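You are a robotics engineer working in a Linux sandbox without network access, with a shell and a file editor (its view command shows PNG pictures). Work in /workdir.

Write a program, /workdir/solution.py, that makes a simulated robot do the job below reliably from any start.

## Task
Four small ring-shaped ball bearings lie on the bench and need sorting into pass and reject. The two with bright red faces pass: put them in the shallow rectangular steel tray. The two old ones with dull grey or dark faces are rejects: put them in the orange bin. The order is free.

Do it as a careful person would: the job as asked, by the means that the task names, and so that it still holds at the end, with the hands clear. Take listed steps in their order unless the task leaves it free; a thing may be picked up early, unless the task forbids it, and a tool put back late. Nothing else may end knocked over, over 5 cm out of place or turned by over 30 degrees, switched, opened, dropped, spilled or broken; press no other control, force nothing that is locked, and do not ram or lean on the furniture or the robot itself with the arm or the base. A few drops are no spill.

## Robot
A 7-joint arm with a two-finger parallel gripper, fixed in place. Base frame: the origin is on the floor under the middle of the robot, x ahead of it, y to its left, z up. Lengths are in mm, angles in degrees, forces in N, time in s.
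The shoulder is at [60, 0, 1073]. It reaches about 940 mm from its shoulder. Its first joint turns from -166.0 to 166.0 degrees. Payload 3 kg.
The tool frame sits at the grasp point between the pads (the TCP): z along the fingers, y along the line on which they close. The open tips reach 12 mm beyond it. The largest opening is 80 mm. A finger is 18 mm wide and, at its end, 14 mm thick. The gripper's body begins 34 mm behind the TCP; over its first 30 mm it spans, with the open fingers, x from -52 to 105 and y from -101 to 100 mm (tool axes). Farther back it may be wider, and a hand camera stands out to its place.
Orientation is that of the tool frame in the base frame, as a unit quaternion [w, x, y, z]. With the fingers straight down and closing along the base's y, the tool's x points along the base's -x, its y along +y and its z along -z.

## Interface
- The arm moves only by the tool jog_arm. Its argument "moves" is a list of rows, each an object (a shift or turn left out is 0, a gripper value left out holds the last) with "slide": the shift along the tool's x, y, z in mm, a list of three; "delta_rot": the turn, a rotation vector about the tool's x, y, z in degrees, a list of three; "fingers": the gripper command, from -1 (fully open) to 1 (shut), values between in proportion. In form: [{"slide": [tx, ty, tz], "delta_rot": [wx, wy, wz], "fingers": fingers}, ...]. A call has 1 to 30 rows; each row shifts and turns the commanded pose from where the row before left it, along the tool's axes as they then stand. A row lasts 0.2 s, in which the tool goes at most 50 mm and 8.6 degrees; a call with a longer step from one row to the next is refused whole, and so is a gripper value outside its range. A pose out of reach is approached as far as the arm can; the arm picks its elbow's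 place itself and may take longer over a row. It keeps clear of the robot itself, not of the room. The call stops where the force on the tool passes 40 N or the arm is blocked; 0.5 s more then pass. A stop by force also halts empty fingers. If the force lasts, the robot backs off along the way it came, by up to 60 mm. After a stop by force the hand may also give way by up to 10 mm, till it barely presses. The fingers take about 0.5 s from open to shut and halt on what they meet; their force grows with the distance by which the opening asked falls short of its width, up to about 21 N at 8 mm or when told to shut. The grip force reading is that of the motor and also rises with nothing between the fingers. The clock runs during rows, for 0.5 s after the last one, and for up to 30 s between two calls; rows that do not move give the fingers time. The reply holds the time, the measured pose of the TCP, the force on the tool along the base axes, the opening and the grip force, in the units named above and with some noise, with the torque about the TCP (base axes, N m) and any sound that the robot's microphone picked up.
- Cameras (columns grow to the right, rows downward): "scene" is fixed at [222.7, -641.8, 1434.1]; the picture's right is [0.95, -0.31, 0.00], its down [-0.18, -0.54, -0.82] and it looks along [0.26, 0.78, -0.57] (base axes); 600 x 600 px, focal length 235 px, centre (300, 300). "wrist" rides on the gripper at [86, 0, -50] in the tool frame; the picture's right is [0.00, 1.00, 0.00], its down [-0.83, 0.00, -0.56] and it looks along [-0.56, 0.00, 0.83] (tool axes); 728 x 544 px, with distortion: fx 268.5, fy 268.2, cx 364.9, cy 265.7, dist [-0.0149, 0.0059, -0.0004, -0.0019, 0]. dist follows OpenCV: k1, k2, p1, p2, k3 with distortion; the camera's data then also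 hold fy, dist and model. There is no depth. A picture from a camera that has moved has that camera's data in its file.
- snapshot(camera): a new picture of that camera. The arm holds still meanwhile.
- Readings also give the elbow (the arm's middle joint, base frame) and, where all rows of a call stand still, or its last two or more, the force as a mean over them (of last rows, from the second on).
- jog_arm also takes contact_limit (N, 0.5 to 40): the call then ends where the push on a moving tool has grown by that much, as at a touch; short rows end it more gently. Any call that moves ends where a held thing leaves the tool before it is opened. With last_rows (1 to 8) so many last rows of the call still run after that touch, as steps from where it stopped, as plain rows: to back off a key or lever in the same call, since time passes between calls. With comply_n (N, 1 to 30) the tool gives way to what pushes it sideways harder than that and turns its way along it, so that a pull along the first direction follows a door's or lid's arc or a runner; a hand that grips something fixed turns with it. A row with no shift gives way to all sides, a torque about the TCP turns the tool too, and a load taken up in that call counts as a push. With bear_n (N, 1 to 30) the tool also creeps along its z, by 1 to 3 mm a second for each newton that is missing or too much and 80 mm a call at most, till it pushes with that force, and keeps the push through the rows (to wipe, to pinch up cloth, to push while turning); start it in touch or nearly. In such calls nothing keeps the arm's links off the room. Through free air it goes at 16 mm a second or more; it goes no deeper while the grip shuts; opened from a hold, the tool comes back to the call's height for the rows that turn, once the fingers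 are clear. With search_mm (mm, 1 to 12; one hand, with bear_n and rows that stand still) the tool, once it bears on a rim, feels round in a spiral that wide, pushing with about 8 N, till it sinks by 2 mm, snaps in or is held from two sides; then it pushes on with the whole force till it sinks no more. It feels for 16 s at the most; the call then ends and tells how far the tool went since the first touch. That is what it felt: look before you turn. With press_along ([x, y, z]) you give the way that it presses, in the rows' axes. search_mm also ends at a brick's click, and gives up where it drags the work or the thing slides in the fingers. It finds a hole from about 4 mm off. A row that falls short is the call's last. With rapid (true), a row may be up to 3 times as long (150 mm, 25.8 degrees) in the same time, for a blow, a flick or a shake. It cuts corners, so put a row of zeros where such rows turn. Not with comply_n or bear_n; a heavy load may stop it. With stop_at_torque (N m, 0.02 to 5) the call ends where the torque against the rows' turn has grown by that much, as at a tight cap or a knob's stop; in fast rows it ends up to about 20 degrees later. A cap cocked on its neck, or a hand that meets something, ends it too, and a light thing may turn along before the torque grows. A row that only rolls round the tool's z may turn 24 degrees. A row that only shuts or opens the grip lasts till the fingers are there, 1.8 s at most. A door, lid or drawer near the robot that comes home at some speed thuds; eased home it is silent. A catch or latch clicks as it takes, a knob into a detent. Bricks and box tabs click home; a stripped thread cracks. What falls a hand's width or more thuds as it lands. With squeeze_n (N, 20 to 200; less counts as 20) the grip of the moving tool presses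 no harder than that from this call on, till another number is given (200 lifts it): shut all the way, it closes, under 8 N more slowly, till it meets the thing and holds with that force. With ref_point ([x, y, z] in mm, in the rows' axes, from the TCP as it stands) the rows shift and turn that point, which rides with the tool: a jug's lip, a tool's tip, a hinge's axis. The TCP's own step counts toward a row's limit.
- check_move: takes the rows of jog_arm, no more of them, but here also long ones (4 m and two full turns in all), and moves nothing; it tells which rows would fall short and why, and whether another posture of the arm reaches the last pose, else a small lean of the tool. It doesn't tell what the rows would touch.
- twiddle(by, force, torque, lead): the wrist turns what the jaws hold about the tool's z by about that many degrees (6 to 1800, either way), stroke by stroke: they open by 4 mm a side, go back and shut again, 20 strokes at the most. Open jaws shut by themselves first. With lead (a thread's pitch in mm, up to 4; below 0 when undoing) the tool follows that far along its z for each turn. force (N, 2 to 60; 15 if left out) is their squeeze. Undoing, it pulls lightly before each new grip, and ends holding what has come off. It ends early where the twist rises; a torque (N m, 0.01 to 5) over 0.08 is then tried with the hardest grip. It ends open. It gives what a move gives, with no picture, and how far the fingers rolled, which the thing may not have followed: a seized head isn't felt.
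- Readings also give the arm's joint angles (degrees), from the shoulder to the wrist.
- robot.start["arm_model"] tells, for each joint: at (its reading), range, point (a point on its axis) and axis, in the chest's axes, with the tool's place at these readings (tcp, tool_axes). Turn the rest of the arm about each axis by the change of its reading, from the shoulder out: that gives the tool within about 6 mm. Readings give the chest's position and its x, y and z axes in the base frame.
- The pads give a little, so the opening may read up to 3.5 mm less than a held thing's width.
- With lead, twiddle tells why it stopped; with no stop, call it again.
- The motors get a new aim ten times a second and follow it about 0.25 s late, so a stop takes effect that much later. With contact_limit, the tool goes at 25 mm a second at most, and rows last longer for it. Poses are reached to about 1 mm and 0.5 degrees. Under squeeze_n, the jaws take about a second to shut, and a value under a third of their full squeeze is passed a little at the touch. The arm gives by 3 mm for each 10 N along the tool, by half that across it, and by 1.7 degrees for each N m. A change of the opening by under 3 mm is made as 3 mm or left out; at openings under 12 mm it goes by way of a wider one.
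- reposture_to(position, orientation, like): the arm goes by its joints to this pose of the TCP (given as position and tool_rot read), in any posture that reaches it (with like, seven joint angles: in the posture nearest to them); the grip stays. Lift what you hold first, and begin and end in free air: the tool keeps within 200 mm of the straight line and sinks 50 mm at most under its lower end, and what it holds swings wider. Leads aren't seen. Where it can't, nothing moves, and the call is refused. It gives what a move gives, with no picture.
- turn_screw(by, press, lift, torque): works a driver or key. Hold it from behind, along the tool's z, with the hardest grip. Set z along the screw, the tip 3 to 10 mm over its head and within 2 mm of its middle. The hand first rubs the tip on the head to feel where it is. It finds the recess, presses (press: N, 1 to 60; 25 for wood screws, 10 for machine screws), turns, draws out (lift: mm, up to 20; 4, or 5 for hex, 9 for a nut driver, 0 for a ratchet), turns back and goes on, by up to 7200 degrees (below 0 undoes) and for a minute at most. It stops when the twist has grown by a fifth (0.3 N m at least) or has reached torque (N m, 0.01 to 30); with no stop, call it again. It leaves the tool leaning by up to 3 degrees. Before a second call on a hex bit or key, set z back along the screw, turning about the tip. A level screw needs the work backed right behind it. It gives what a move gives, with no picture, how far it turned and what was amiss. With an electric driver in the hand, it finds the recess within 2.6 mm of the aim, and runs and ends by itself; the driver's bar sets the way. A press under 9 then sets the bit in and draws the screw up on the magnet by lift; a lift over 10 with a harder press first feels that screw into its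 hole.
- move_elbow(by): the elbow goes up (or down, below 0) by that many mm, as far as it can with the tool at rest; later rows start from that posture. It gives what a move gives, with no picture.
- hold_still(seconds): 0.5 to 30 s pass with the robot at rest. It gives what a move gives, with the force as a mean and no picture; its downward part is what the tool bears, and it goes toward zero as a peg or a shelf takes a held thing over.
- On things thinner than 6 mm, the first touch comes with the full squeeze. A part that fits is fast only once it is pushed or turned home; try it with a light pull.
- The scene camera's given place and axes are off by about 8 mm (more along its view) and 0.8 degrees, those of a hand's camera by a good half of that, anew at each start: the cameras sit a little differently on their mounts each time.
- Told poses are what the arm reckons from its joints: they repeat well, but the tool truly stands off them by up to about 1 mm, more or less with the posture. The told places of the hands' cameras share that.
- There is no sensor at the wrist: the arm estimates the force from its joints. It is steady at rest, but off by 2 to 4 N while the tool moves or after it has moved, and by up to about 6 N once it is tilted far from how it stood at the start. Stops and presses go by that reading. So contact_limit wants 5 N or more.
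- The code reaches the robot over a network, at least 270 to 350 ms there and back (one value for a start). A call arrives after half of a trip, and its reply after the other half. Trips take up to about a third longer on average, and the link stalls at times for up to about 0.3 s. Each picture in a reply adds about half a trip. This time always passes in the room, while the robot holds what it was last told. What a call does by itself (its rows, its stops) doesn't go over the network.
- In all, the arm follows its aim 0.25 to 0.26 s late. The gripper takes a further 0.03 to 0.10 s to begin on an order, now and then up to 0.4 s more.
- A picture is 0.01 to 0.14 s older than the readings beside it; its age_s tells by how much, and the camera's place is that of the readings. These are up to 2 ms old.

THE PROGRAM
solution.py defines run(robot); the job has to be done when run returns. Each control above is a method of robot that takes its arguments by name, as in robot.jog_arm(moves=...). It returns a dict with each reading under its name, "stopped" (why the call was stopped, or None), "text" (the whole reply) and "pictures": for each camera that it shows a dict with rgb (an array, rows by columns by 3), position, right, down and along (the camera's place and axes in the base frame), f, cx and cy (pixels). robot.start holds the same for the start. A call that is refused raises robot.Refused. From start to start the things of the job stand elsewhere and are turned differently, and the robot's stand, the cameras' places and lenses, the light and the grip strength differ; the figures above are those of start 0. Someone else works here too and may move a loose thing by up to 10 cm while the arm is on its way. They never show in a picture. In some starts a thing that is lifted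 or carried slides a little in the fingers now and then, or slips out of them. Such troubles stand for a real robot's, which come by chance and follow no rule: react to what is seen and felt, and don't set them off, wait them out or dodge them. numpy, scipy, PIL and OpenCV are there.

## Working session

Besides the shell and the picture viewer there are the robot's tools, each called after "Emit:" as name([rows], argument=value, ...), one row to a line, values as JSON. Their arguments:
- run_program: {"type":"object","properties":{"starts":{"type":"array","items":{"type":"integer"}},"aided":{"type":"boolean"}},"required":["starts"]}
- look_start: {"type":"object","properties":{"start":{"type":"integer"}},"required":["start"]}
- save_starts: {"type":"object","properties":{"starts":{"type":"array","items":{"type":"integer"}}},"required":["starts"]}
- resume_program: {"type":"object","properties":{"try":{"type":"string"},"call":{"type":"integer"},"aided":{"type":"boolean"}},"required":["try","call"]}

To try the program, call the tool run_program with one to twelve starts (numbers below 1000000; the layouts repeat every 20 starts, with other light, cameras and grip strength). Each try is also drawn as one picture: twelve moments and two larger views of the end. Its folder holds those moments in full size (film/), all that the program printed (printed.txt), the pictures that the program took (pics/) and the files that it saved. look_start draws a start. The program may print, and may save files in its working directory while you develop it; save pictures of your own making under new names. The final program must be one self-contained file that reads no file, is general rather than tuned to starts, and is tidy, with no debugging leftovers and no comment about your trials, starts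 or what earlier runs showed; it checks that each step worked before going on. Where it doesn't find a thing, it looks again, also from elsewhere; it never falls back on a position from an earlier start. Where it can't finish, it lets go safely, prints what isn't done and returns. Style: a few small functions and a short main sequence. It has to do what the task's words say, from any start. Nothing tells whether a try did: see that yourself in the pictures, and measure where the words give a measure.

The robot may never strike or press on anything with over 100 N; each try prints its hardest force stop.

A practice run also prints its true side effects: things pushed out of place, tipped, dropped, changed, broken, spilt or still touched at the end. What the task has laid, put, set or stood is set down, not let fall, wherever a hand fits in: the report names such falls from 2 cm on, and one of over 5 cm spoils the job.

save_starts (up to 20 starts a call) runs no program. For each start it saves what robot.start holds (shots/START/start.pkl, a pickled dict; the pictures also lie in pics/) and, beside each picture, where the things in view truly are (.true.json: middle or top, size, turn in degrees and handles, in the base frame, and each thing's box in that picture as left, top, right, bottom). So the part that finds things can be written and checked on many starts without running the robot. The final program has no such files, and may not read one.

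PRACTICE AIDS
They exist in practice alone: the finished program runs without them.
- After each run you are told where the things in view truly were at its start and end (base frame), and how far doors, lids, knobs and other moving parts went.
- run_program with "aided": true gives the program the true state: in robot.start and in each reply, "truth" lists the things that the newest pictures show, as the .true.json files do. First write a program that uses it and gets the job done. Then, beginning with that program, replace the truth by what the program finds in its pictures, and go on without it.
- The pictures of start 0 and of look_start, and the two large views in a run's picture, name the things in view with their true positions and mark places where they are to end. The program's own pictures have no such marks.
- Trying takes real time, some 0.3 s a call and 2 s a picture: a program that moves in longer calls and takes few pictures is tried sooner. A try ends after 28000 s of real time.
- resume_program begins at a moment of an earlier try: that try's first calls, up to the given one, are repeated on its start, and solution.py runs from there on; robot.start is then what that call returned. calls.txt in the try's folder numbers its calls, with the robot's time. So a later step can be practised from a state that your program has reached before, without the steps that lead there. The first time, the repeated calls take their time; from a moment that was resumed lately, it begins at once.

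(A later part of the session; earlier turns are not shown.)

View /workdir/runs/002_start0/pics/002_wrist.png

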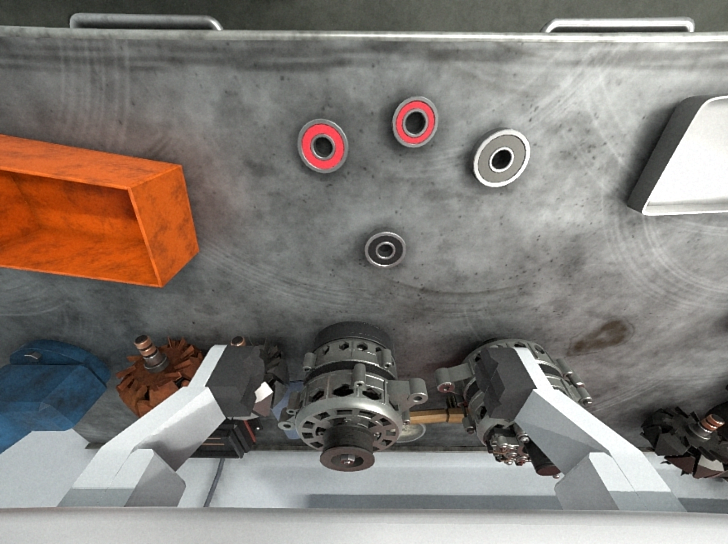

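```bash
cd /workdir; cat > dev/aided1.py <<'EOF'
import numpy as np, cv2
from scipy.spatial.transform import Rotation

SHOULDER = np.array([60.0, 0.0, 1073.0])
BENCH = 880.0

def orientation(yaw, lean):
    return (Rotation.from_euler('z', yaw, degrees=True) * Rotation.from_euler('y', 180 + lean, degrees=True)).as_matrix()
def azimuth(p): return np.degrees(np.arctan2(p[1] - SHOULDER[1], p[0] - SHOULDER[0]))
def within(p, radius):
    d = np.asarray(p[:2]) - SHOULDER[:2]
    return SHOULDER[:2] + d * min(1, radius / np.linalg.norm(d))
def stretch(tcp, R):
    d = tcp - 207 * R[:, 2] - SHOULDER
    a = d @ R[:, 2]
    return np.hypot(a, np.sqrt((d * d).sum(-1) - a * a) - 88)

class Arm:
    def __init__(s, robot):
        s.robot, s.state, s.fingers = robot, robot.start, -1.0
        s.truth = {}
    @property
    def position(s): return np.array(s.state['position'])
    @property
    def axes(s): return Rotation.from_quat(s.state['tool_rot'], scalar_first=True).as_matrix()
    @property
    def angles(s):
        R, az = s.axes, azimuth(s.position)
        yaw = np.degrees(np.arctan2(-R[0, 1], R[1, 1]))
        return np.array([(yaw - az + 135) % 360 + az - 135, np.degrees(np.arcsin(R[2, 0]))])
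    def move(s, goal, angles=None, step=35, **kw):
        p0, a0, R = s.position, s.angles, s.axes
        a1 = a0 if angles is None else np.array(angles, float)
        n = int(max(np.linalg.norm(goal - p0) / step, np.linalg.norm(a1 - a0) / 7.5)) + 1
        rows = []
        for i in range(1, n + 1):
            Rn = orientation(*(a0 + (a1 - a0) * i / n))
            rows.append(dict(slide=(R.T @ (goal - p0) / n).tolist(), delta_rot=Rotation.from_matrix(R.T @ Rn).as_rotvec(degrees=True).tolist(), fingers=s.fingers))
            R = Rn
        for i in range(0, n, 30):
            s.state = s.robot.jog_arm(moves=rows[i:i + 30], **kw)
            if s.state['stopped']: break
        print('  t%.1f go' % s.state['time_s'], np.round(goal, 1), np.round(a1), '->', s.state['position'], np.round(s.angles, 1), 'w', s.state['width'], s.state['finger_force'], s.state['force'], s.state['stopped'] or '')
        return not s.state['stopped']
    def grip(s, width):
        s.fingers = float(np.clip(1 - width / 40, -1, 1))
        s.state = s.robot.jog_arm(moves=[dict(fingers=s.fingers)])
        print('  grip', width, s.state['width'], s.state['finger_force'], s.state['stopped'] or '')
    def travel(s, goal, angles, z):
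        here = s.position
        if here[2] < z - 5: s.move(np.r_[here[:2], z])
        z = max(z, goal[2])
        if np.linalg.norm(s.angles - angles) > 30 or np.linalg.norm(here[:2] - goal[:2]) > 150:
            if np.linalg.norm(within(here, 650) - here[:2]) > 5: s.move(np.r_[within(here, 650), z])
            if np.linalg.norm(within(goal, 650) - goal[:2]) > 5: s.move(np.r_[within(goal, 650), z], angles)
        s.move(np.r_[goal[:2], z], angles)
        if goal[2] < z - 1: s.move(goal, angles)
    def snap(s, cam='wrist'):
        r = s.robot.snapshot(camera=cam)
        return r['truth']

def grid(xs, ys, z):
    return np.array([(x, y, z) for x in xs for y in ys], float)
def hand_points(opening):
    h = opening / 2
    fx = np.linspace(-9, 9, 4)
    parts = [grid(np.linspace(-32, 32, 8), np.linspace(-102, 102, 22), -34), grid(np.linspace(40, 105, 8), np.linspace(-20, 20, 5), -34)]
    for z, t in ((12, 15), (-8, 19), (-20, 26)):
        parts += [grid(fx, np.linspace(h, h + t, 4) * s, z) for s in (-1, 1)]
    return np.vstack(parts)
def outline(c, yaw, size, z):
    L, W = size[0] / 2, size[1] / 2
    t = np.linspace(-1, 1, 120)
    p = np.vstack([np.c_[t * L, t * 0 + s * W] for s in (-1, 1)] + [np.c_[t * 0 + s * L, t * W] for s in (-1, 1)])
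    a = np.radians(yaw)
    return np.c_[p @ np.array([[np.cos(a), np.sin(a)], [-np.sin(a), np.cos(a)]]) + c[:2], np.full(len(p), z)]
def disc(c, r, z):
    g = grid(np.arange(-r, r + 1, 1.5), np.arange(-r, r + 1, 1.5), z)
    return g[np.hypot(g[:, 0], g[:, 1]) <= r] + [c[0], c[1], 0]

def plan(spots, z, opening, obstacles, lean0, held=0, leans=range(0, 41, 5)):
    c = spots.mean(0); half = 220
    o = obstacles[np.abs(obstacles[:, :2] - c).max(1) < half - 1]
    top = np.zeros((2 * half, 2 * half), np.float32)
    np.maximum.at(top, tuple(np.round(o[:, :2] - c + half).astype(int).T), o[:, 2] - BENCH)
    gaps = np.array([cv2.distanceTransform((top <= max(l, 1)).astype(np.uint8), cv2.DIST_L2, 3) for l in range(0, 160, 4)])
    hp = hand_points(opening)
    a = np.linspace(0, 2 * np.pi, 36)
    ring = np.c_[np.cos(a), np.sin(a), 0 * a] * held
    best = None
    for lean in leans:
        for rel in range(-100, 191, 10):
            yaw = azimuth(c) + rel
            R = orientation(yaw, lean)
            tcp = np.c_[spots, np.full(len(spots), z)] - 5 * R[:, 2] * [1, 1, 0]
            pts = hp @ R.T + (tcp - [0, 0, BENCH])[:, None]
            if held: pts = np.concatenate([pts, ring + np.c_[spots, np.full(len(spots), 3)][:, None]], 1)
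            ij = np.round(pts[..., :2] - c + half).astype(int).clip(0, 2 * half - 1)
            gap = gaps[(pts[..., 2] // 4).astype(int).clip(0, 39), ij[..., 0], ij[..., 1]].min(1)
            st = np.maximum(stretch(tcp, R), stretch(tcp + [0, 0, 90], R))
            score = np.minimum(gap, 12) + 0.1 * np.minimum(gap, 30) - 0.15 * abs(lean - lean0) - 0.01 * abs(rel) - 100 * ((st > 708) | (stretch(tcp, R) < 280))
            k = score.argmax()
            if best is None or score[k] > best[0]: best = (score[k], tcp[k], np.array([yaw, lean]), gap[k], st[k])
    print('plan', best)
    return best[1], best[2]

def run(robot):
    arm = Arm(robot)
    things = {}
    def note(T):
        for t in T:
            if 'size' in t and not any(k in t['name'] for k in ('drawer', 'jaw')):
                key = (t['name'], t['size'][0])
                if key in things and np.linalg.norm(np.array(things[key]['centre']) - t['centre']) > 4: print('MOVED', key, things[key]['centre'], t['centre'], t['tilt'])
                things[key] = t
    def view(p, h, stereo=False):
        r = np.linalg.norm(np.array(p[:2]) - SHOULDER[:2])
        arm.travel(np.r_[within(p, 700), BENCH + h], np.array([azimuth(p), -np.clip((r - 620) / 12, 0, 20)]), BENCH + min(h, 150))
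        note(arm.snap())
        if stereo:
            arm.move(arm.position + 35 * arm.axes[:, 1]); note(arm.snap())
    note(robot.start['truth'])
    arm.move(arm.position + 35 * arm.axes[:, 1]); note(arm.snap())
    get = lambda n: [t for t in things.values() if n in t['name']]
    a0, a1 = azimuth(get('bin')[0]['centre']), azimuth(get('tray')[0]['centre'])
    for t in (get('bin')[0]['centre'], np.mean([b['centre'] for b in get('bearing')], 0), get('tray')[0]['centre']):
        view(t, 260, True)
    def obstacles(skip):
        o = []
        for t in things.values():
            if t is skip: continue
            if 'bin' in t['name'] or 'tray' in t['name']:
                o += [outline(np.array(t['centre']), t['yaw'], np.array(t['size']) - d, t['foot_top_z'][1]) for d in (0, 4)]
            elif 'pulley' in t['name']: o.append(disc(t['centre'], 80, 1035))
            elif 'bearing' in t['name']: o.append(disc(t['centre'], t['size'][0] / 2, t['foot_top_z'][1]))
            elif 'rotor' in t['name']: o.append(disc(t['centre'], 70, 985))
        return np.vstack(o)
    def spots(box, r):
        L, W = np.array(box['size'][:2]) / 2 - r - 4
        g = grid(np.linspace(-L, L, 17), np.linspace(-W, W, 7), 0)[:, :2]
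        a = np.radians(box['yaw'])
        return g @ np.array([[np.cos(a), np.sin(a)], [-np.sin(a), np.cos(a)]]) + box['centre'][:2]
    def inside(b, box):
        a = np.radians(box['yaw']); d = np.array(b['centre'][:2]) - box['centre'][:2]
        return (np.abs(np.array([[np.cos(a), np.sin(a)], [-np.sin(a), np.cos(a)]]) @ d) < np.array(box['size'][:2]) / 2).all()
    home = lambda b: get('tray' if 'red' in b['name'] else 'bin')[0]
    for attempt in range(8):
        todo = [b for b in get('bearing') if not inside(b, home(b))]
        if not todo: break
        b = todo[0]; key = (b['name'], b['size'][0]); D = b['size'][0]; red = 'red' in b['name']
        print('== take', key, b['centre'], b['tilt'])
        lean0 = plan(spots(home(b), D / 2), BENCH + 18, D + 8, obstacles(b), 0, D / 2)[1][1] if red else 0
        tcp, ang = plan(np.array([b['centre'][:2]]), BENCH + 14, D + 16, obstacles(b), lean0)
        arm.grip(D + 16)
        arm.travel(tcp + [0, 0, 90], ang, BENCH + 150)
        note(arm.snap())
        if np.linalg.norm(np.array(things[key]['centre']) - b['centre']) > 4: continue
        arm.move(tcp + [0, 0, 20], ang)
        arm.move(tcp - [0, 0, 6], ang, step=2.5, contact_limit=6)
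        touch = arm.position[2]
        arm.move(np.r_[tcp[:2], touch + (2 if red else 5)], ang)
        arm.grip(0)
        zg = arm.position[2]
        arm.move(tcp + [0, 0, 60], ang)
        box = home(b)
        if arm.state['width'] > 20:
            view(box['centre'], 130 if red else 170)
        if arm.state['width'] < 20:
            print('LOST'); arm.grip(80); view(arm.position, 260); continue
        box = home(b)
        z = zg + 2 if red else BENCH + 70 - 34 + 3
        tcp, a2 = plan(spots(box, D / 2), z if red else z + 4, D + 8, obstacles(things[key]), ang[1] if red else 0, D / 2)
        tcp[2] = z
        arm.travel(np.r_[tcp[:2], BENCH + (70 if red else 110)], a2, BENCH + (70 if red else 110))
        if arm.state['width'] < 20:
            print('LOST'); arm.grip(80); view(arm.position, 260); continue
        note(arm.snap())
        arm.move(tcp + [0, 0, 12], a2)
        arm.move(tcp - [0, 0, 6 if red else 2], a2, step=2.5, contact_limit=6)
        note(arm.snap())
        arm.grip(D + 8)
        arm.move(tcp + [0, 0, 90], a2)
        note(arm.snap())
    arm.grip(80)
    view(get('bin')[0]['centre'], 230)
    view(get('tray')[0]['centre'], 200)
EOF
cp dev/aided1.py solution.py
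```

```text
(no output)
```

Emit:
run_program(starts=[0,11], aided=true)

```text
start 0: the program ran to its end; ended at 152 s after 112 calls; force stops 0; side effects: none; picture: runs/003_start0/film.png
truly, at the start (base frame, mm): red-sealed bearing middle [503.0, 340.0, 886.0], turned 45.0 degrees; steel parts tray middle [528.0, 643.0, 891.0], turned 93.0 degrees; red-sealed bearing middle [523.0, 259.0, 886.0], turned 88.0 degrees; old bearing middle [630.0, 320.0, 887.0], turned -90.0 degrees; orange parts bin middle [577.0, 26.0, 915.0], turned -99.0 degrees; old bearing middle [532.0, 422.0, 887.0], turned -51.0 degrees; shaft nut middle [815.0, 280.0, 1026.0], turned -70.0 degrees; ribbed pulley middle [815.0, 280.0, 1017.0], turned -70.0 degrees
truly, at the end (base frame, mm): red-sealed bearing middle [531.0, 631.0, 890.0], turned 13.0 degrees; steel parts tray middle [531.0, 643.0, 891.0], turned 94.0 degrees; red-sealed bearing middle [540.0, 596.0, 898.0], turned 174.0 degrees; orange parts bin middle [577.0, 26.0, 915.0], turned -99.0 degrees; old bearing middle [577.0, 27.0, 904.0], turned -91.0 degrees; fitted regulator middle [791.0, 500.0, 1022.0], turned -90.0 degrees; regulator screw middle [801.0, 523.0, 1009.0], turned -90.0 degrees; regulator screw middle [801.0, 476.0, 1009.0], turned -90.0 degrees; upper middle drawer middle [591.0, 577.0, 736.0], slid to 0.0 (shut 0.0, open 320.0); clean alternator middle [820.0, 500.0, 956.0], turned -90.0 degrees; ribbed pulley middle [815.0, 280.0, 1017.0], turned -70.0 degrees
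truly, parts that move: upper right drawer slides from 0 (shut) to 320 (open) mm: 0 at the start, 0 to 0 on the way, 0 at the end; upper middle drawer slides from 0 (shut) to 320 (open) mm: 0 at the start, 0 to 0 on the way, 0 at the end; lower middle drawer slides from 0 (shut) to 320 (open) mm: 0 at the start, 0 to 0 on the way, 0 at the end; lower right drawer slides from 0 (shut) to 320 (open) mm: 0 at the start, 0 to 0 on the way, 0 at the end; vice jaw slides from 0 (shut) to 90 (open) mm: 30 at the start, 30 to 30 on the way, 30 at the end

  t115.0 go [ 576.9   26.2 1030. ] [3. 0.] -> [576.8, 25.5, 1030.1] [ 2.6 -0. ] w 67.5 0.1 [-0.3, 0.2, -1.1] 
  t118.2 go [ 532.  422. 1030.] [42.  0.] -> [531.5, 422.5, 1030.6] [41.8 -0.1] w 67.5 0.0 [-0.1, 0.4, 0.2] 
  t119.4 go [532. 422. 984.] [42.  0.] -> [531.6, 421.5, 982.7] [41.7 -0. ] w 67.5 0.1 [-2.3, -0.6, 1.0] 
  t121.0 go [532. 422. 914.] [42.  0.] -> [532.2, 422.3, 915.3] [41.7  0.4] w 67.5 0.1 [-2.0, -1.1, 0.7] 
  t124.1 go [532. 422. 888.] [42.  0.] -> [532.4, 421.8, 892.6] [41.9 -0.1] w 67.5 0.0 [-0.1, -1.9, 1.9] stopped in row 11: the force on the tool changed by as much as was asked; the commanded pose now lies on the row's line, as far along as the tool got
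  t125.1 go [532.  422.  897.6] [42.  0.] -> [532.2, 421.5, 897.3] [41.9 -0.1] w 67.5 0.1 [0.8, -0.6, -1.7] 
  grip 0 50.4 20.8 
  t128.2 go [532. 422. 954.] [42.  0.] -> [532.2, 422.2, 954.3] [41.6  0. ] w 50.4 21.2 [-0.2, 0.5, -1.9] 
  t129.6 go [ 532.2  422.2 1030. ] [42.  0.] -> [532.0, 422.4, 1029.0] [41.6  0. ] w 50.4 20.9 [-0.5, -0.9, -2.8] 
  t132.9 go [ 577.   26. 1050.] [ 3. -0.] -> [577.7, 25.4, 1049.3] [2.9 0.1] w 50.4 21.4 [-0.1, 0.0, -1.1] 
MOVED ('old bearing', 51.0) [532.0, 422.0, 887.0] [578.0, 26.0, 1039.0] 0
plan (np.float64(1.0505000352859497), array([577.,  26., 923.]), array([2.87898706, 0.        ]), np.float32(0.955), np.float64(454.1046232205492))
  t135.1 go [577.  26. 990.] [3. 0.] -> [576.4, 26.8, 989.5] [3. 0.] w 50.4 21.2 [-0.8, -0.2, -1.5] 
MOVED ('old bearing', 51.0) [578.0, 26.0, 1039.0] [576.0, 27.0, 979.0] 0
  t136.8 go [577.  26. 931.] [3. 0.] -> [577.4, 26.3, 931.8] [ 3.  -0.1] w 50.4 20.4 [-1.3, 0.5, -1.7] 
  t138.8 go [577.  26. 917.] [3. 0.] -> [576.5, 26.4, 916.3] [ 3. -0.] w 50.4 20.7 [-0.1, 0.4, 0.2] 
MOVED ('old bearing', 51.0) [576.0, 27.0, 979.0] [577.0, 27.0, 906.0] 0
  grip 59.0 58.5 0.1 
  t141.8 go [ 577.   26. 1009.] [3. 0.] -> [576.5, 25.3, 1009.0] [ 3.  -0.1] w 58.5 0.2 [-1.0, -0.2, -0.2] 
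  grip 80 79.5 0.2 
  t144.5 go [ 577.2   24.9 1030. ] [ 3. -0.] -> [577.0, 24.9, 1029.8] [3.  0.1] w 79.5 0.0 [-1.2, -0.3, -0.8] 
  t145.9 go [ 577.   26. 1110.] [ 3. -0.] -> [576.9, 25.9, 1110.5] [3. 0.] w 79.5 0.1 [-0.7, -0.1, -1.7] 
  t150.2 go [ 444.1  524.4 1080. ] [ 54. -15.] -> [444.2, 524.9, 1080.1] [ 53.7 -14.6] w 79.5 0.1 [-2.4, 0.1, -0.5] 
  t151.4 go [ 473.6  564.7 1080. ] [ 54. -15.] -> [473.8, 564.6, 1080.0] [ 53.7 -14.7] w 79.5 0.0 [-1.2, 1.7, -1.2] 
MOVED ('regulator screw', 10.0) [801.0, 523.0, 1009.0] [801.0, 476.0, 1009.0] 0

start 11: the program ran to its end; ended at 193 s after 121 calls; force stops 1, the hardest at 40 N; side effects: old bearing was let fall 4 cm into its place; picture: runs/003_start11/film.png
truly, at the start (base frame, mm): red-sealed bearing middle [291.0, 435.0, 886.0], turned 51.0 degrees; steel parts tray middle [-23.0, 880.0, 891.0], turned 160.0 degrees; red-sealed bearing middle [210.0, 721.0, 886.0], turned 174.0 degrees; old bearing middle [185.0, 870.0, 887.0], turned -146.0 degrees; orange parts bin middle [427.0, 431.0, 915.0], turned 50.0 degrees; old bearing middle [292.0, 559.0, 887.0], turned 177.0 degrees; shaft nut middle [449.0, 774.0, 1026.0], turned -25.0 degrees; ribbed pulley middle [449.0, 774.0, 1017.0], turned -25.0 degrees
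truly, at the end (base frame, mm): red-sealed bearing middle [-17.0, 878.0, 890.0], turned 177.0 degrees; steel parts tray middle [-23.0, 880.0, 891.0], turned 160.0 degrees; red-sealed bearing middle [-18.0, 879.0, 903.0], turned 61.0 degrees; old bearing middle [439.0, 422.0, 890.0], turned -55.0 degrees; orange parts bin middle [430.0, 427.0, 915.0], turned 52.0 degrees; old bearing middle [401.0, 389.0, 890.0], turned 147.0 degrees; fitted regulator middle [277.0, 913.0, 1022.0], turned -45.0 degrees; regulator screw middle [300.0, 903.0, 1009.0], turned -45.0 degrees; upper middle drawer middle [80.0, 826.0, 736.0], slid to 0.0 (shut 0.0, open 320.0); clean alternator middle [297.0, 933.0, 956.0], turned -45.0 degrees
truly, parts that move: upper right drawer slides from 0 (shut) to 320 (open) mm: 0 at the start, 0 to 0 on the way, 0 at the end; upper middle drawer slides from 0 (shut) to 320 (open) mm: 0 at the start, 0 to 0 on the way, 0 at the end; lower right drawer slides from 0 (shut) to 320 (open) mm: 0 at the start, 0 to 0 on the way, 0 at the end; lower middle drawer slides from 0 (shut) to 320 (open) mm: 0 at the start, 0 to 0 on the way, 0 at the end; vice jaw slides from 0 (shut) to 90 (open) mm: 30 at the start, 30 to 30 on the way, 30 at the end
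9. 888.] [77.  0.] -> [292.7, 558.5, 892.4] [77.2 -0.3] w 67.5 0.1 [-2.7, -1.8, -1.3] stopped in row 11: the force on the tool changed by as much as was asked; the commanded pose now lies on the row's line, as far along as the tool got
  t165.8 go [292.  559.  897.4] [77.  0.] -> [292.0, 558.7, 897.0] [77.7  0.3] w 67.5 0.1 [-0.4, 0.4, -2.4] 
  grip 0 49.7 34.0 
  t168.8 go [292. 559. 954.] [77.  0.] -> [291.9, 558.4, 954.3] [77.2  0. ] w 49.7 33.8 [-1.3, 0.5, -0.9] 
  t170.5 go [ 291.9  558.4 1030. ] [77.  0.] -> [291.8, 558.9, 1030.0] [77.2 -0.1] w 49.7 33.5 [2.1, -0.6, -0.9] 
  t172.5 go [ 427.  431. 1050.] [50. -0.] -> [426.9, 431.3, 1050.4] [49.8 -0. ] w 49.7 34.2 [-2.1, 0.5, -2.3] 
MOVED ('old bearing', 51.0) [292.0, 559.0, 887.0] [428.0, 432.0, 1041.0] 1
plan (np.float64(1.0505000352859497), array([401.01926373, 389.40658473, 923.        ]), array([49.5853359,  0.       ]), np.float32(0.955), np.float64(454.0741227014927))
  t175.2 go [401.  389.4 990. ] [50.  0.] -> [401.6, 388.4, 990.0] [49.7 -0.2] w 49.7 34.2 [-1.2, -0.4, -2.2] 
MOVED ('old bearing', 51.0) [428.0, 432.0, 1041.0] [403.0, 389.0, 981.0] 0
  t177.3 go [401.  389.4 931. ] [50.  0.] -> [400.9, 389.7, 943.1] [49.2  0. ] w 49.7 34.6 [0.7, -0.8, -2.3] stopped in row 2: the force on the tool passed its limit at 40 N (the readings are from after the stop); the commanded pose is now the measured one
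  t178.9 go [401.  389.4 917. ] [50.  0.] -> [401.1, 390.1, 938.7] [49.3  0.1] w 49.7 33.7 [-0.1, -0.6, -1.1] stopped in row 4: the force on the tool changed by as much as was asked; the commanded pose now lies on the row's line, as far along as the tool got
MOVED ('old bearing', 51.0) [403.0, 389.0, 981.0] [402.0, 390.0, 929.0] 0
  grip 59.0 57.0 0.2 
  t182.1 go [ 401.   389.4 1009. ] [50.  0.] -> [400.9, 389.2, 1008.3] [49.8  0. ] w 58.8 0.0 [-0.1, -2.1, -1.0] 
MOVED ('old bearing', 51.0) [402.0, 390.0, 929.0] [401.0, 389.0, 890.0] 0
  grip 80 79.8 0.1 
  t184.9 go [ 400.9  389.3 1030. ] [50.  0.] -> [401.7, 388.6, 1029.9] [49.8  0.1] w 79.8 0.1 [-0.5, -0.7, -3.4] 
  t186.4 go [ 430.  427. 1110.] [49. -0.] -> [429.1, 427.1, 1110.1] [48.8 -0.1] w 79.8 0.1 [-1.2, -1.1, -1.4] 
  t190.6 go [-1.000e+00  6.471e+02  1.080e+03] [ 95. -20.] -> [-1.5, 647.1, 1081.7] [ 95.3 -20.1] w 79.8 0.0 [-0.9, -0.9, -1.4] 
  t191.9 go [  -5.7  696.9 1080. ] [ 95. -20.] -> [-5.7, 697.1, 1079.4] [ 95.4 -19.7] w 79.8 0.1 [-1.6, 0.9, -2.0] 
MOVED ('regulator screw', 10.0) [267.0, 937.0, 1009.0] [300.0, 903.0, 1009.0] 0
```

```bash
cd /workdir; grep -E "plan|==|LOST|stopped" runs/003_start0/printed.txt | cut -c1-200; echo; grep -vE "regulator" runs/003_start11/printed.txt | sed -n '12,105p' | cut -c1-170
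```

```text
== take ('red-sealed bearing', 40.0) [503.0, 340.0, 886.0] 0
plan (np.float64(13.41450023651123), array([520.01249414, 629.81389514, 898.        ]), array([13.95143931,  0.        ]), np.float32(18.145), np.float64(702.5944140829573))
plan (np.float64(14.7), array([503., 340., 894.]), array([67.50603525,  0.        ]), np.float32(35.910797), np.float64(485.0077755119356))
  t27.4 go [503. 340. 888.] [68.  0.] -> [503.4, 340.2, 892.4] [67.8 -0. ] w 56.0 0.0 [-1.3, 0.0, -0.6] stopped in row 11: the force on the tool changed by as much as was asked; the commanded pose now
plan (np.float64(13.70999984741211), array([528.66728344, 630.26747343, 896.5       ]), array([33.95143931,  0.        ]), np.float32(19.1), np.float64(707.7543844700509))
  t42.4 go [528.7 630.3 890.5] [34.  0.] -> [529.0, 630.4, 898.6] [33.8 -0.2] w 39.2 20.5 [-0.5, -0.2, 0.1] stopped in row 8: the force on the tool changed by as much as was asked; the commanded pose 
== take ('red-sealed bearing', 46.0) [523.0, 259.0, 886.0] 0
plan (np.float64(0.4505000114440918), array([538.16828567, 595.46702466, 898.        ]), array([113.95143931,   0.        ]), np.float32(0.955), np.float64(686.6178317963384))
plan (np.float64(15.0), array([523., 259., 894.]), array([29.22244186,  0.        ]), np.float32(35.2086), np.float64(457.9811392436426))
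  t59.4 go [523. 259. 888.] [29.  0.] -> [523.8, 259.6, 892.4] [29.4 -0. ] w 62.2 0.0 [-2.1, -0.3, 0.7] stopped in row 11: the force on the tool changed by as much as was asked; the commanded pose now
plan (np.float64(0.45050003528594973), array([538.16828567, 595.46702466, 896.6       ]), array([113.95143931,   0.        ]), np.float32(0.955), np.float64(686.370458965641))
  t78.3 go [538.2 595.5 890.6] [114.   0.] -> [538.9, 595.3, 905.4] [113.9  -0.2] w 45.4 20.9 [-0.9, -1.5, 1.1] stopped in row 4: the force on the tool changed by as much as was asked; the commanded p
== take ('old bearing', 47.0) [630.0, 320.0, 887.0] 0
plan (np.float64(15.0), array([630., 320., 894.]), array([29.31000707,  0.        ]), np.float32(32.8843), np.float64(577.8581046869156))
  t95.3 go [630. 320. 888.] [29.  0.] -> [630.4, 320.0, 892.5] [29.7 -0. ] w 63.3 0.1 [-0.5, 0.6, 0.1] stopped in row 11: the force on the tool changed by as much as was asked; the commanded pose now 
plan (np.float64(14.374859809875488), array([577.,  26., 923.]), array([2.87898706, 0.        ]), np.float32(23.7486), np.float64(454.1046232205492))
== take ('old bearing', 51.0) [532.0, 422.0, 887.0] 0
plan (np.float64(15.0), array([532., 422., 894.]), array([41.79887297,  0.        ]), np.float32(94.54512), np.float64(557.7661858721985))
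  t124.1 go [532. 422. 888.] [42.  0.] -> [532.4, 421.8, 892.6] [41.9 -0.1] w 67.5 0.0 [-0.1, -1.9, 1.9] stopped in row 11: the force on the tool changed by as much as was asked; the commanded pose no
plan (np.float64(1.0505000352859497), array([577.,  26., 923.]), array([2.87898706, 0.        ]), np.float32(0.955), np.float64(454.1046232205492))

plan (np.float64(8.137929916381836), array([-17.64013564, 875.40047966, 898.        ]), array([255.38809413,  30.        ]), np.float32(22.3793), np.float64(706.275268150
plan (np.float64(14.3), array([289.32619586, 436.85698134, 894.        ]), array([132.03015677,  30.        ]), np.float32(30.124609), np.float64(466.0480992983497))
  grip 56.0 56.0 0.1 
  t21.3 go [ -34.   643.2 1030. ] [ 96. -20.] -> [-33.7, 643.5, 1029.5] [ 95.8 -20. ] w 56.0 0.0 [-2.0, -0.9, -0.9] 
  t24.4 go [ 289.3  436.9 1030. ] [132.  30.] -> [288.9, 436.0, 1028.8] [132.1  29.7] w 56.0 0.1 [-1.1, -0.2, -0.9] 
  t25.6 go [289.3 436.9 984. ] [132.  30.] -> [289.4, 437.0, 984.0] [132.   30.1] w 56.0 0.1 [0.0, 0.7, -0.6] 
  t27.6 go [289.3 436.9 914. ] [132.  30.] -> [289.3, 436.2, 913.7] [132.   30.1] w 56.0 0.1 [-1.5, 0.3, -0.7] 
  t30.6 go [289.3 436.9 888. ] [132.  30.] -> [289.2, 436.4, 895.1] [132.   30.1] w 56.0 0.1 [-0.6, -1.6, -1.0] stopped in row 11: the force on the tool changed by as muc
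  t31.6 go [289.3 436.9 897.1] [132.  30.] -> [289.5, 437.5, 897.2] [131.9  30. ] w 56.0 0.0 [-1.2, -1.0, -1.4] 
  grip 0 38.8 34.7 
  t34.7 go [289.3 436.9 954. ] [132.  30.] -> [289.0, 436.6, 953.7] [132.1  29.9] w 38.8 33.4 [-1.3, -0.8, -0.6] 
  t36.0 go [ 289.   436.6 1010. ] [132.  30.] -> [289.0, 435.9, 1009.7] [132.1  29.8] w 38.8 33.1 [-1.0, -0.2, -2.9] 
  t39.3 go [-1.000e+00  6.471e+02  1.010e+03] [ 95. -20.] -> [-1.5, 647.3, 1010.0] [ 95.4 -20.3] w 38.8 34.1 [-1.1, -1.1, -3.7] 
  t40.5 go [  -5.7  696.9 1010. ] [ 95. -20.] -> [-5.6, 696.9, 1009.6] [ 95.5 -19.7] w 38.8 34.3 [-1.3, -1.2, -1.8] 
MOVED ('red-sealed bearing', 40.0) [291.0, 435.0, 886.0] [-6.0, 703.0, 1001.0] 50
plan (np.float64(12.637930297851563), array([-17.64013564, 875.40047966, 899.1       ]), array([255.38809413,  30.        ]), np.float32(22.3793), np.float64(706.36018601
  t43.0 go [-9.000e-01  6.471e+02  9.500e+02] [ 95. -20.] -> [-0.5, 647.9, 950.6] [ 95.5 -19.7] w 38.8 34.0 [-3.2, 0.1, -1.4] 
  t48.4 go [  2.6 647.5 950. ] [255.  30.] -> [1.5, 646.5, 950.2] [254.8  29.8] w 38.8 33.5 [0.0, 0.3, -2.6] 
  t50.9 go [-17.6 875.4 950. ] [255.  30.] -> [-19.1, 875.4, 949.7] [255.9  30.2] w 38.8 33.9 [0.0, -0.1, -1.6] 
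MOVED ('red-sealed bearing', 40.0) [-6.0, 703.0, 1001.0] [-17.0, 878.0, 940.0] 0
  t52.7 go [-17.6 875.4 911.1] [255.  30.] -> [-17.5, 875.9, 912.4] [255.5  30.3] w 38.8 33.9 [-1.6, -0.2, -2.1] 
  t55.2 go [-17.6 875.4 893.1] [255.  30.] -> [-17.9, 875.7, 900.5] [255.4  30. ] w 38.5 33.5 [0.5, -0.6, -0.9] stopped in row 8: the force on the tool changed by as much
MOVED ('red-sealed bearing', 40.0) [-17.0, 878.0, 940.0] [-17.0, 878.0, 891.0] 0
  grip 48.0 48.6 0.1 
  t58.6 go [-17.6 875.4 989.1] [255.  30.] -> [-18.1, 875.6, 989.6] [255.3  29.9] w 48.6 0.0 [-0.4, -0.8, -2.2] 
== take ('red-sealed bearing', 46.0) [210.0, 721.0, 886.0] 0
plan (np.float64(-3.5432701110839844), array([-17.99252037, 875.52873721, 898.        ]), array([255.38809413,  30.        ]), np.float32(2.3243), np.float64(706.44570629
plan (np.float64(14.3), array([212.47414362, 721.35862701, 894.        ]), array([ 8.24757896, 30.        ]), np.float32(79.26509), np.float64(701.7540149214394))
  grip 62.0 62.6 0.1 
  t62.2 go [ -17.8  875.6 1030. ] [255.  30.] -> [-17.4, 875.3, 1029.5] [255.4  29.8] w 62.6 0.1 [-2.7, -0.1, -1.9] 
  t64.7 go [   2.5  647.4 1030. ] [255.  30.] -> [2.6, 647.1, 1030.0] [255.4  30. ] w 62.6 0.0 [-2.3, -1.9, -3.4] 
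  t73.0 go [ 194.4  635.9 1030. ] [ 8. 30.] -> [194.0, 635.6, 1029.6] [ 7.9 30.2] w 62.6 0.0 [-2.7, -1.6, -0.5] 
  t74.6 go [ 212.5  721.4 1030. ] [ 8. 30.] -> [211.7, 722.1, 1030.1] [ 8.  29.8] w 62.6 0.0 [0.4, 0.7, -1.0] 
  t75.9 go [212.5 721.4 984. ] [ 8. 30.] -> [213.5, 721.1, 984.4] [ 8.7 30.1] w 62.6 0.2 [0.8, -2.7, -1.5] 
  t77.8 go [212.5 721.4 914. ] [ 8. 30.] -> [212.1, 721.3, 914.0] [ 8.1 30.1] w 62.6 0.1 [1.5, -1.9, 1.6] 
  t81.0 go [212.5 721.4 888. ] [ 8. 30.] -> [212.0, 721.4, 895.0] [ 8.1 30.1] w 62.3 0.0 [0.8, -2.9, 0.2] stopped in row 11: the force on the tool changed by as much as w
  t82.1 go [212.5 721.4 897. ] [ 8. 30.] -> [213.2, 721.1, 897.1] [ 8.1 30.1] w 62.6 0.1 [0.8, -0.6, -0.9] 
  grip 0 44.1 34.0 
  t85.2 go [212.5 721.4 954. ] [ 8. 30.] -> [212.7, 721.6, 954.2] [ 8.2 30.1] w 44.1 34.1 [0.4, 0.0, -0.4] 
  t86.6 go [ 212.7  721.6 1010. ] [ 8. 30.] -> [211.6, 722.0, 1009.6] [ 8.2 30. ] w 44.1 34.1 [-1.3, 1.1, -2.8] 
  t88.1 go [ 194.6  635.9 1010. ] [ 8. 30.] -> [194.7, 635.5, 1009.8] [ 8.4 29.7] w 44.1 34.2 [0.3, -1.2, -2.8] 
  t91.8 go [-1.000e+00  6.471e+02  1.010e+03] [ 95. -20.] -> [-0.7, 647.4, 1010.4] [ 95.3 -20.2] w 44.1 33.8 [0.2, -0.6, -1.3] 
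  t93.1 go [  -5.7  696.9 1010. ] [ 95. -20.] -> [-5.9, 697.7, 1010.1] [ 95.1 -19.7] w 44.1 34.4 [0.1, -0.2, -1.4] 
MOVED ('red-sealed bearing', 46.0) [210.0, 721.0, 886.0] [-6.0, 703.0, 1001.0] 50
plan (np.float64(0.956730031967163), array([-17.99252037, 875.52873721, 898.6       ]), array([255.38809413,  30.        ]), np.float32(2.3243), np.float64(706.4918106539
  t95.6 go [ -1.1 647.1 950. ] [ 95. -20.] -> [-0.1, 646.6, 950.3] [ 95.2 -19.9] w 44.1 33.5 [-0.3, -0.1, -2.6] 
  t101.1 go [  2.3 647.4 950. ] [255.  30.] -> [1.4, 647.0, 950.4] [255.3  30.1] w 44.1 33.9 [-0.8, 0.5, -1.5] 
  t103.4 go [-18.  875.5 950. ] [255.  30.] -> [-18.0, 875.9, 950.6] [255.3  30. ] w 44.1 33.9 [-1.3, -0.7, 1.0] 
MOVED ('red-sealed bearing', 46.0) [-6.0, 703.0, 1001.0] [-18.0, 880.0, 939.0] 1
  t105.3 go [-18.  875.5 910.6] [255.  30.] -> [-18.8, 875.7, 913.5] [255.8  30.1] w 44.1 33.8 [-2.0, -1.5, 2.5] 
  t106.7 go [-18.  875.5 892.6] [255.  30.] -> [-19.0, 875.8, 913.5] [255.8  30.1] w 44.1 33.8 [-2.4, -2.0, 0.3] stopped in row 3: the force on the tool changed by as muc
MOVED ('red-sealed bearing', 46.0) [-18.0, 880.0, 939.0] [-18.0, 879.0, 904.0] 0
  grip 54.0 53.9 0.0 
  t110.0 go [-18.  875.5 988.6] [255.  30.] -> [-18.7, 874.9, 988.3] [255.4  30. ] w 53.9 0.1 [-1.0, -0.9, -2.4] 
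== take ('old bearing', 47.0) [185.0, 870.0, 887.0] 0
plan (np.float64(8.899999618530273), array([183.81953851, 867.79625077, 894.        ]), array([241.8238029,  30.       ]), np.float32(65.895065), np.float64(703.942002556
  grip 63.0 63.0 0.0 
  t113.2 go [ -18.4  875.1 1030. ] [255.  30.] -> [-17.6, 875.3, 1030.1] [255.4  29.7] w 63.0 0.2 [-3.8, 1.5, -1.4] 
  t115.5 go [   2.   647.4 1030. ] [255.  30.] -> [0.6, 647.1, 1028.6] [255.3  30.1] w 63.0 0.2 [0.2, -0.4, -2.9] 
  t117.3 go [ 151.8  643.5 1030. ] [242.  30.] -> [152.2, 643.2, 1031.7] [241.8  29.7] w 63.0 0.0 [-3.4, 0.8, -0.3] 
  t119.6 go [ 183.8  867.8 1030. ] [242.  30.] -> [184.1, 867.6, 1030.1] [241.9  30. ] w 63.0 0.1 [-0.6, -2.6, -2.1] 
  t120.9 go [183.8 867.8 984. ] [242.  30.] -> [183.8, 867.7, 984.0] [241.8  30.3] w 63.0 0.1 [0.5, -1.0, -1.2] 
  t122.9 go [183.8 867.8 914. ] [242.  30.] -> [182.3, 868.2, 914.4] [241.9  29.7] w 63.0 0.0 [-3.6, -0.9, 0.0] 
  t126.1 go [183.8 867.8 888. ] [242.  30.] -> [183.8, 868.0, 894.7] [241.8  30.1] w 63.0 0.1 [0.1, -2.1, -0.5] stopped in row 11: the force on the tool changed by as muc
  t127.1 go [183.8 867.8 899.7] [242.  30.] -> [183.8, 867.7, 898.8] [241.8  30.1] w 63.0 0.0 [-2.7, -0.1, -1.2] 
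  grip 0 46.5 34.3 
  t130.1 go [183.8 867.8 954. ] [242.  30.] -> [182.6, 868.0, 954.1] [241.8  30.2] w 46.5 33.6 [1.8, 0.7, -1.2] 
  t131.6 go [ 182.6  868.  1030. ] [242.  30.] -> [183.3, 868.2, 1030.7] [241.8  30.1] w 46.5 33.6 [-1.3, 0.3, -3.5] 
  t134.0 go [ 150.9  643.6 1050. ] [242.  30.] -> [151.6, 643.8, 1049.6] [241.6  29.9] w 46.5 34.0 [-0.4, -2.3, -4.0] 
  t140.2 go [ 427.  431. 1050.] [50. -0.] -> [426.8, 431.0, 1050.6] [49.8 -0.3] w 46.5 34.1 [0.3, -1.8, -2.7] 
MOVED ('old bearing', 47.0) [185.0, 870.0, 887.0] [429.0, 434.0, 1039.0] 31
plan (np.float64(13.527810096740723), array([427., 431., 923.]), array([-30.4146641,   0.       ]), np.float32(23.278105), np.float64(500.1723565241666))
  t144.3 go [427. 431. 990.] [-30.   0.] -> [426.7, 431.0, 990.6] [-30.1   0. ] w 46.5 33.7 [-0.7, -0.7, -3.0] 
MOVED ('old bearing', 47.0) [429.0, 434.0, 1039.0] [431.0, 429.0, 978.0] 30
  t146.1 go [427. 431. 931.] [-30.   0.] -> [426.2, 430.6, 930.8] [-30.6   0. ] w 46.5 33.9 [-1.3, -0.3, -2.3] 
  t148.2 go [427. 431. 917.] [-30.   0.] -> [426.6, 430.9, 917.4] [-30.7  -0. ] w 46.5 33.8 [0.7, 0.4, -0.5] 
MOVED ('old bearing', 47.0) [431.0, 429.0, 978.0] [431.0, 429.0, 905.0] 30
  grip 55.0 55.3 0.1 
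  t151.5 go [ 427.  431. 1009.] [-30.   0.] -> [427.4, 431.1, 1009.2] [-30.2   0. ] w 55.3 0.1 [-0.3, -0.8, -3.0] 
MOVED ('old bearing', 47.0) [431.0, 429.0, 905.0] [434.0, 426.0, 890.0] 0
== take ('old bearing', 51.0) [292.0, 559.0, 887.0] 0
plan (np.float64(14.883670806884766), array([292., 559., 894.]), array([77.4602384,  0.       ]), np.float32(29.836706), np.float64(530.5207635080196))
  grip 67.0 67.5 0.1 
  t154.4 go [ 427.2  431.2 1030. ] [-30.   0.] -> [427.1, 430.7, 1029.9] [-30.2   0. ] w 67.5 0.0 [-0.3, -0.2, -2.1] 
  t158.3 go [ 292.  559. 1030.] [77.  0.] -> [292.4, 559.6, 1030.6] [77.4  0.1] w 67.5 0.1 [0.8, -0.5, 0.8] 
  t159.6 go [292. 559. 984.] [77.  0.] -> [292.0, 560.0, 984.6] [77.2 -0.1] w 67.5 0.1 [0.2, -1.4, -2.5] 
  t161.6 go [292. 559. 914.] [77.  0.] -> [292.4, 558.5, 913.4] [77.7  0.2] w 67.5 0.0 [-0.4, -2.0, -1.4] 
  t164.7 go [292. 559. 888.] [77.  0.] -> [292.7, 558.5, 892.4] [77.2 -0.3] w 67.5 0.1 [-2.7, -1.8, -1.3] stopped in row 11: the force on the tool changed by as much as w
  t165.8 go [292.  559.  897.4] [77.  0.] -> [292.0, 558.7, 897.0] [77.7  0.3] w 67.5 0.1 [-0.4, 0.4, -2.4] 
  grip 0 49.7 34.0 
  t168.8 go [292. 559. 954.] [77.  0.] -> [291.9, 558.4, 954.3] [77.2  0. ] w 49.7 33.8 [-1.3, 0.5, -0.9] 
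  t170.5 go [ 291.9  558.4 1030. ] [77.  0.] -> [291.8, 558.9, 1030.0] [77.2 -0.1] w 49.7 33.5 [2.1, -0.6, -0.9] 
  t172.5 go [ 427.  431. 1050.] [50. -0.] -> [426.9, 431.3, 1050.4] [49.8 -0. ] w 49.7 34.2 [-2.1, 0.5, -2.3] 
MOVED ('old bearing', 51.0) [292.0, 559.0, 887.0] [428.0, 432.0, 1041.0] 1
```

View /workdir/runs/003_start11/film.png

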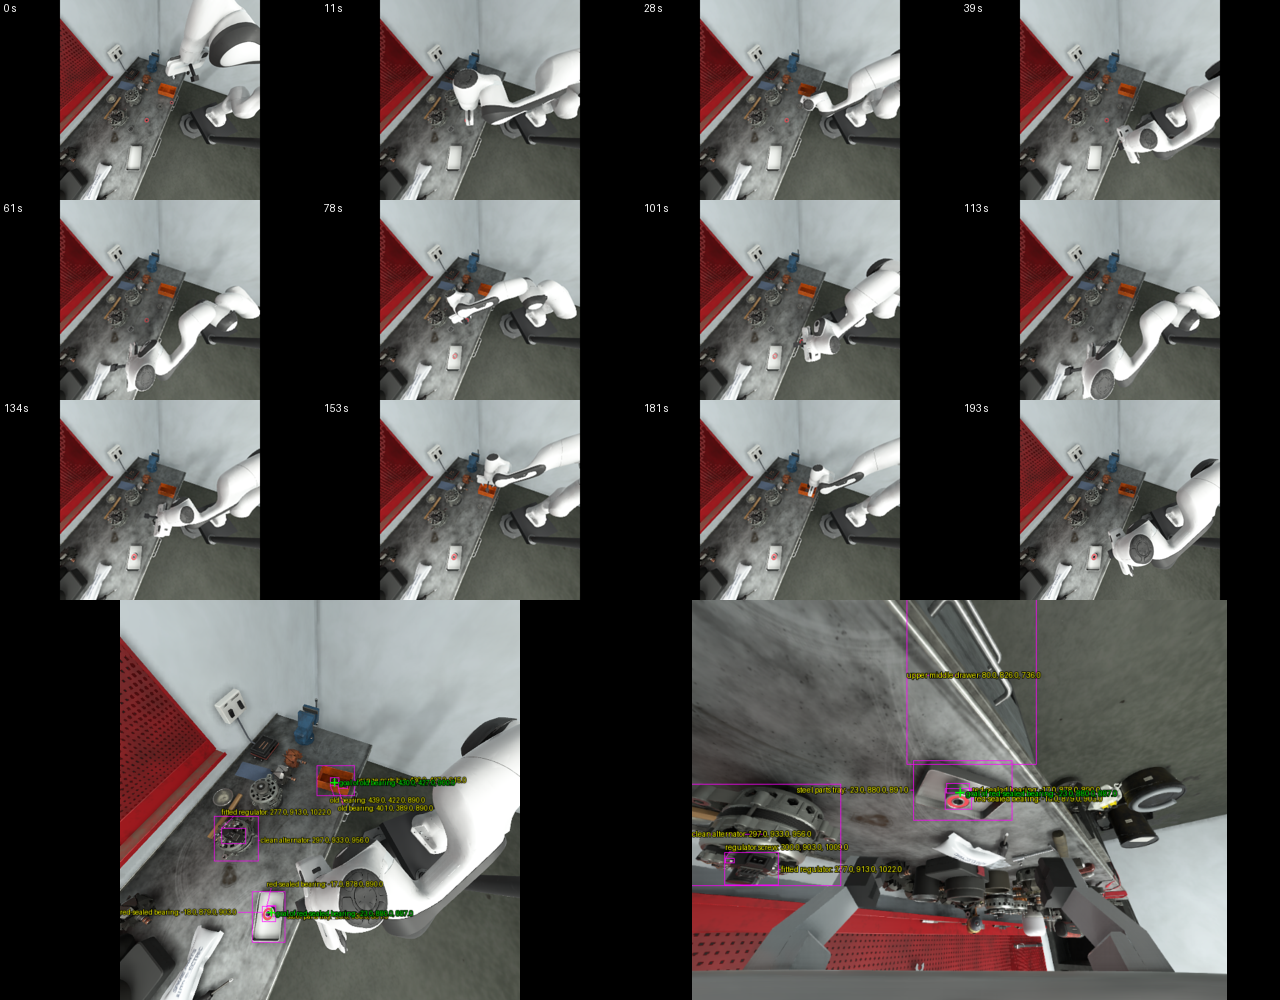

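```bash
cd /workdir; python3 - <<'EOF'
s=open('dev/aided1.py').read()
s=s.replace("for z, t in ((12, 15), (-8, 19), (-20, 26)):","for z, t in ((12, 15), (0, 20), (-10, 24), (-20, 27)):")
s=s.replace("def plan(spots, z, opening, obstacles, lean0, held=0, leans=range(0, 41, 5)):","def plan(spots, z, opening, obstacles, lean0, held=0, pair=False, leans=range(0, 41, 5)):")
s=s.replace("""            st = np.maximum(""","""            if pair:
                d = np.linalg.norm(pts[..., :2] - spots[::-1, None], axis=2) - 25
                gap = np.minimum(gap, np.where(pts[..., 2] < 18, d, 99).min(1))
                gap = np.minimum(gap, 2 * np.linalg.norm(spots - c, axis=1) - 25 - held)
            st = np.maximum(""")
s=s.replace("            k = score.argmax()","            if pair: score = np.minimum(score, score[::-1]) - 1e-3 * st\n            k = score.argmax()")
s=s.replace("obstacles(b), 0, D / 2)","obstacles(b), 0, D / 2, empty(home(b)))")
s=s.replace("ang[1] if red else 0, D / 2)","ang[1] if red else 0, D / 2, empty(box))")
s=s.replace("    for attempt in range(8):","    empty = lambda box: not any(inside(b, box) and b['centre'][2] < 920 for b in get('bearing'))\n    for attempt in range(8):")
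s=s.replace("g = grid(np.linspace(-L, L, 17), np.linspace(-W, W, 7), 0)","g = grid(np.linspace(-L, L, 25), np.linspace(-W, W, 11), 0)")
s=s.replace("D + 8","D + 6")
# log truth at each call
s=s.replace("            if s.state['stopped']: break\n","            if s.state['stopped']: break\n        s.note(s.state['truth'])\n")
s=s.replace("if 'size' in t and not any(k in t['name'] for k in ('drawer', 'jaw')):","if 'size' in t and not any(k in t['name'] for k in ('drawer', 'jaw', 'screw')):")
s=s.replace("""print('MOVED', key, things[key]['centre'], t['centre'], t['tilt'])""","""print('HELD' if np.linalg.norm(arm.position - t['centre']) < 30 else 'MOVED', key, things[key]['centre'], t['centre'], t['tilt'], 'rel', np.round(arm.axes.T @ (t['centre'] - arm.position), 1))""")
s=s.replace("    def view(p, h, stereo=False):","    arm.note = note\n    def view(p, h, stereo=False):")
s=s.replace("""        box = home(b)
        if arm.state['width'] > 20:
            view(box['centre'], 130 if red else 170)
""","""        box = home(b)
        if arm.state['width'] > 20:
            z = zg + 2 if red else BENCH + 70 - 34 + 3
            a2 = plan(spots(box, D / 2), z if red else z + 4, D + 6, obstacles(things[key]), ang[1] if red else 0, D / 2, empty(box))[1]
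            R = orientation(*a2)
            v = np.r_[box['centre'][:2], box['foot_top_z'][1]] - 190 * R @ [-0.29, 0, 0.957] - R @ [86, 0, -50]
            arm.travel(v, a2, BENCH + 130)
            note(arm.snap())
""")
s=s.replace("arm.travel(np.r_[tcp[:2], BENCH + (70 if red else 110)], a2, BENCH + (70 if red else 110))","arm.travel(np.r_[tcp[:2], BENCH + (70 if red else 110)], a2, BENCH + 110)")
s=s.replace("arm.move(tcp - [0, 0, 6 if red else 2], a2, step=2.5, contact_limit=6)","arm.move(tcp - [0, 0, 6 if red else 1], a2, step=2.5, contact_limit=6)")
s=s.replace("arm.move(tcp + [0, 0, 12], a2)","arm.move(tcp + [0, 0, 12], a2, step=5, contact_limit=8)")
s=s.replace("""        if np.linalg.norm(within(here, 650)""","""        if np.linalg.norm(within(here, 650)""")
s=s.replace("if np.linalg.norm(s.angles - angles) > 30 or np.linalg.norm(here[:2] - goal[:2]) > 150:","if np.linalg.norm(s.angles - angles) > 50 or np.linalg.norm(here[:2] - goal[:2]) > 150:")
s=s.replace("s.state['stopped'] or '')","(s.state['stopped'] or '')[:110])")
open('dev/aided1.py','w').write(s)
EOF
cp dev/aided1.py solution.py
```

```text
(no output)
```

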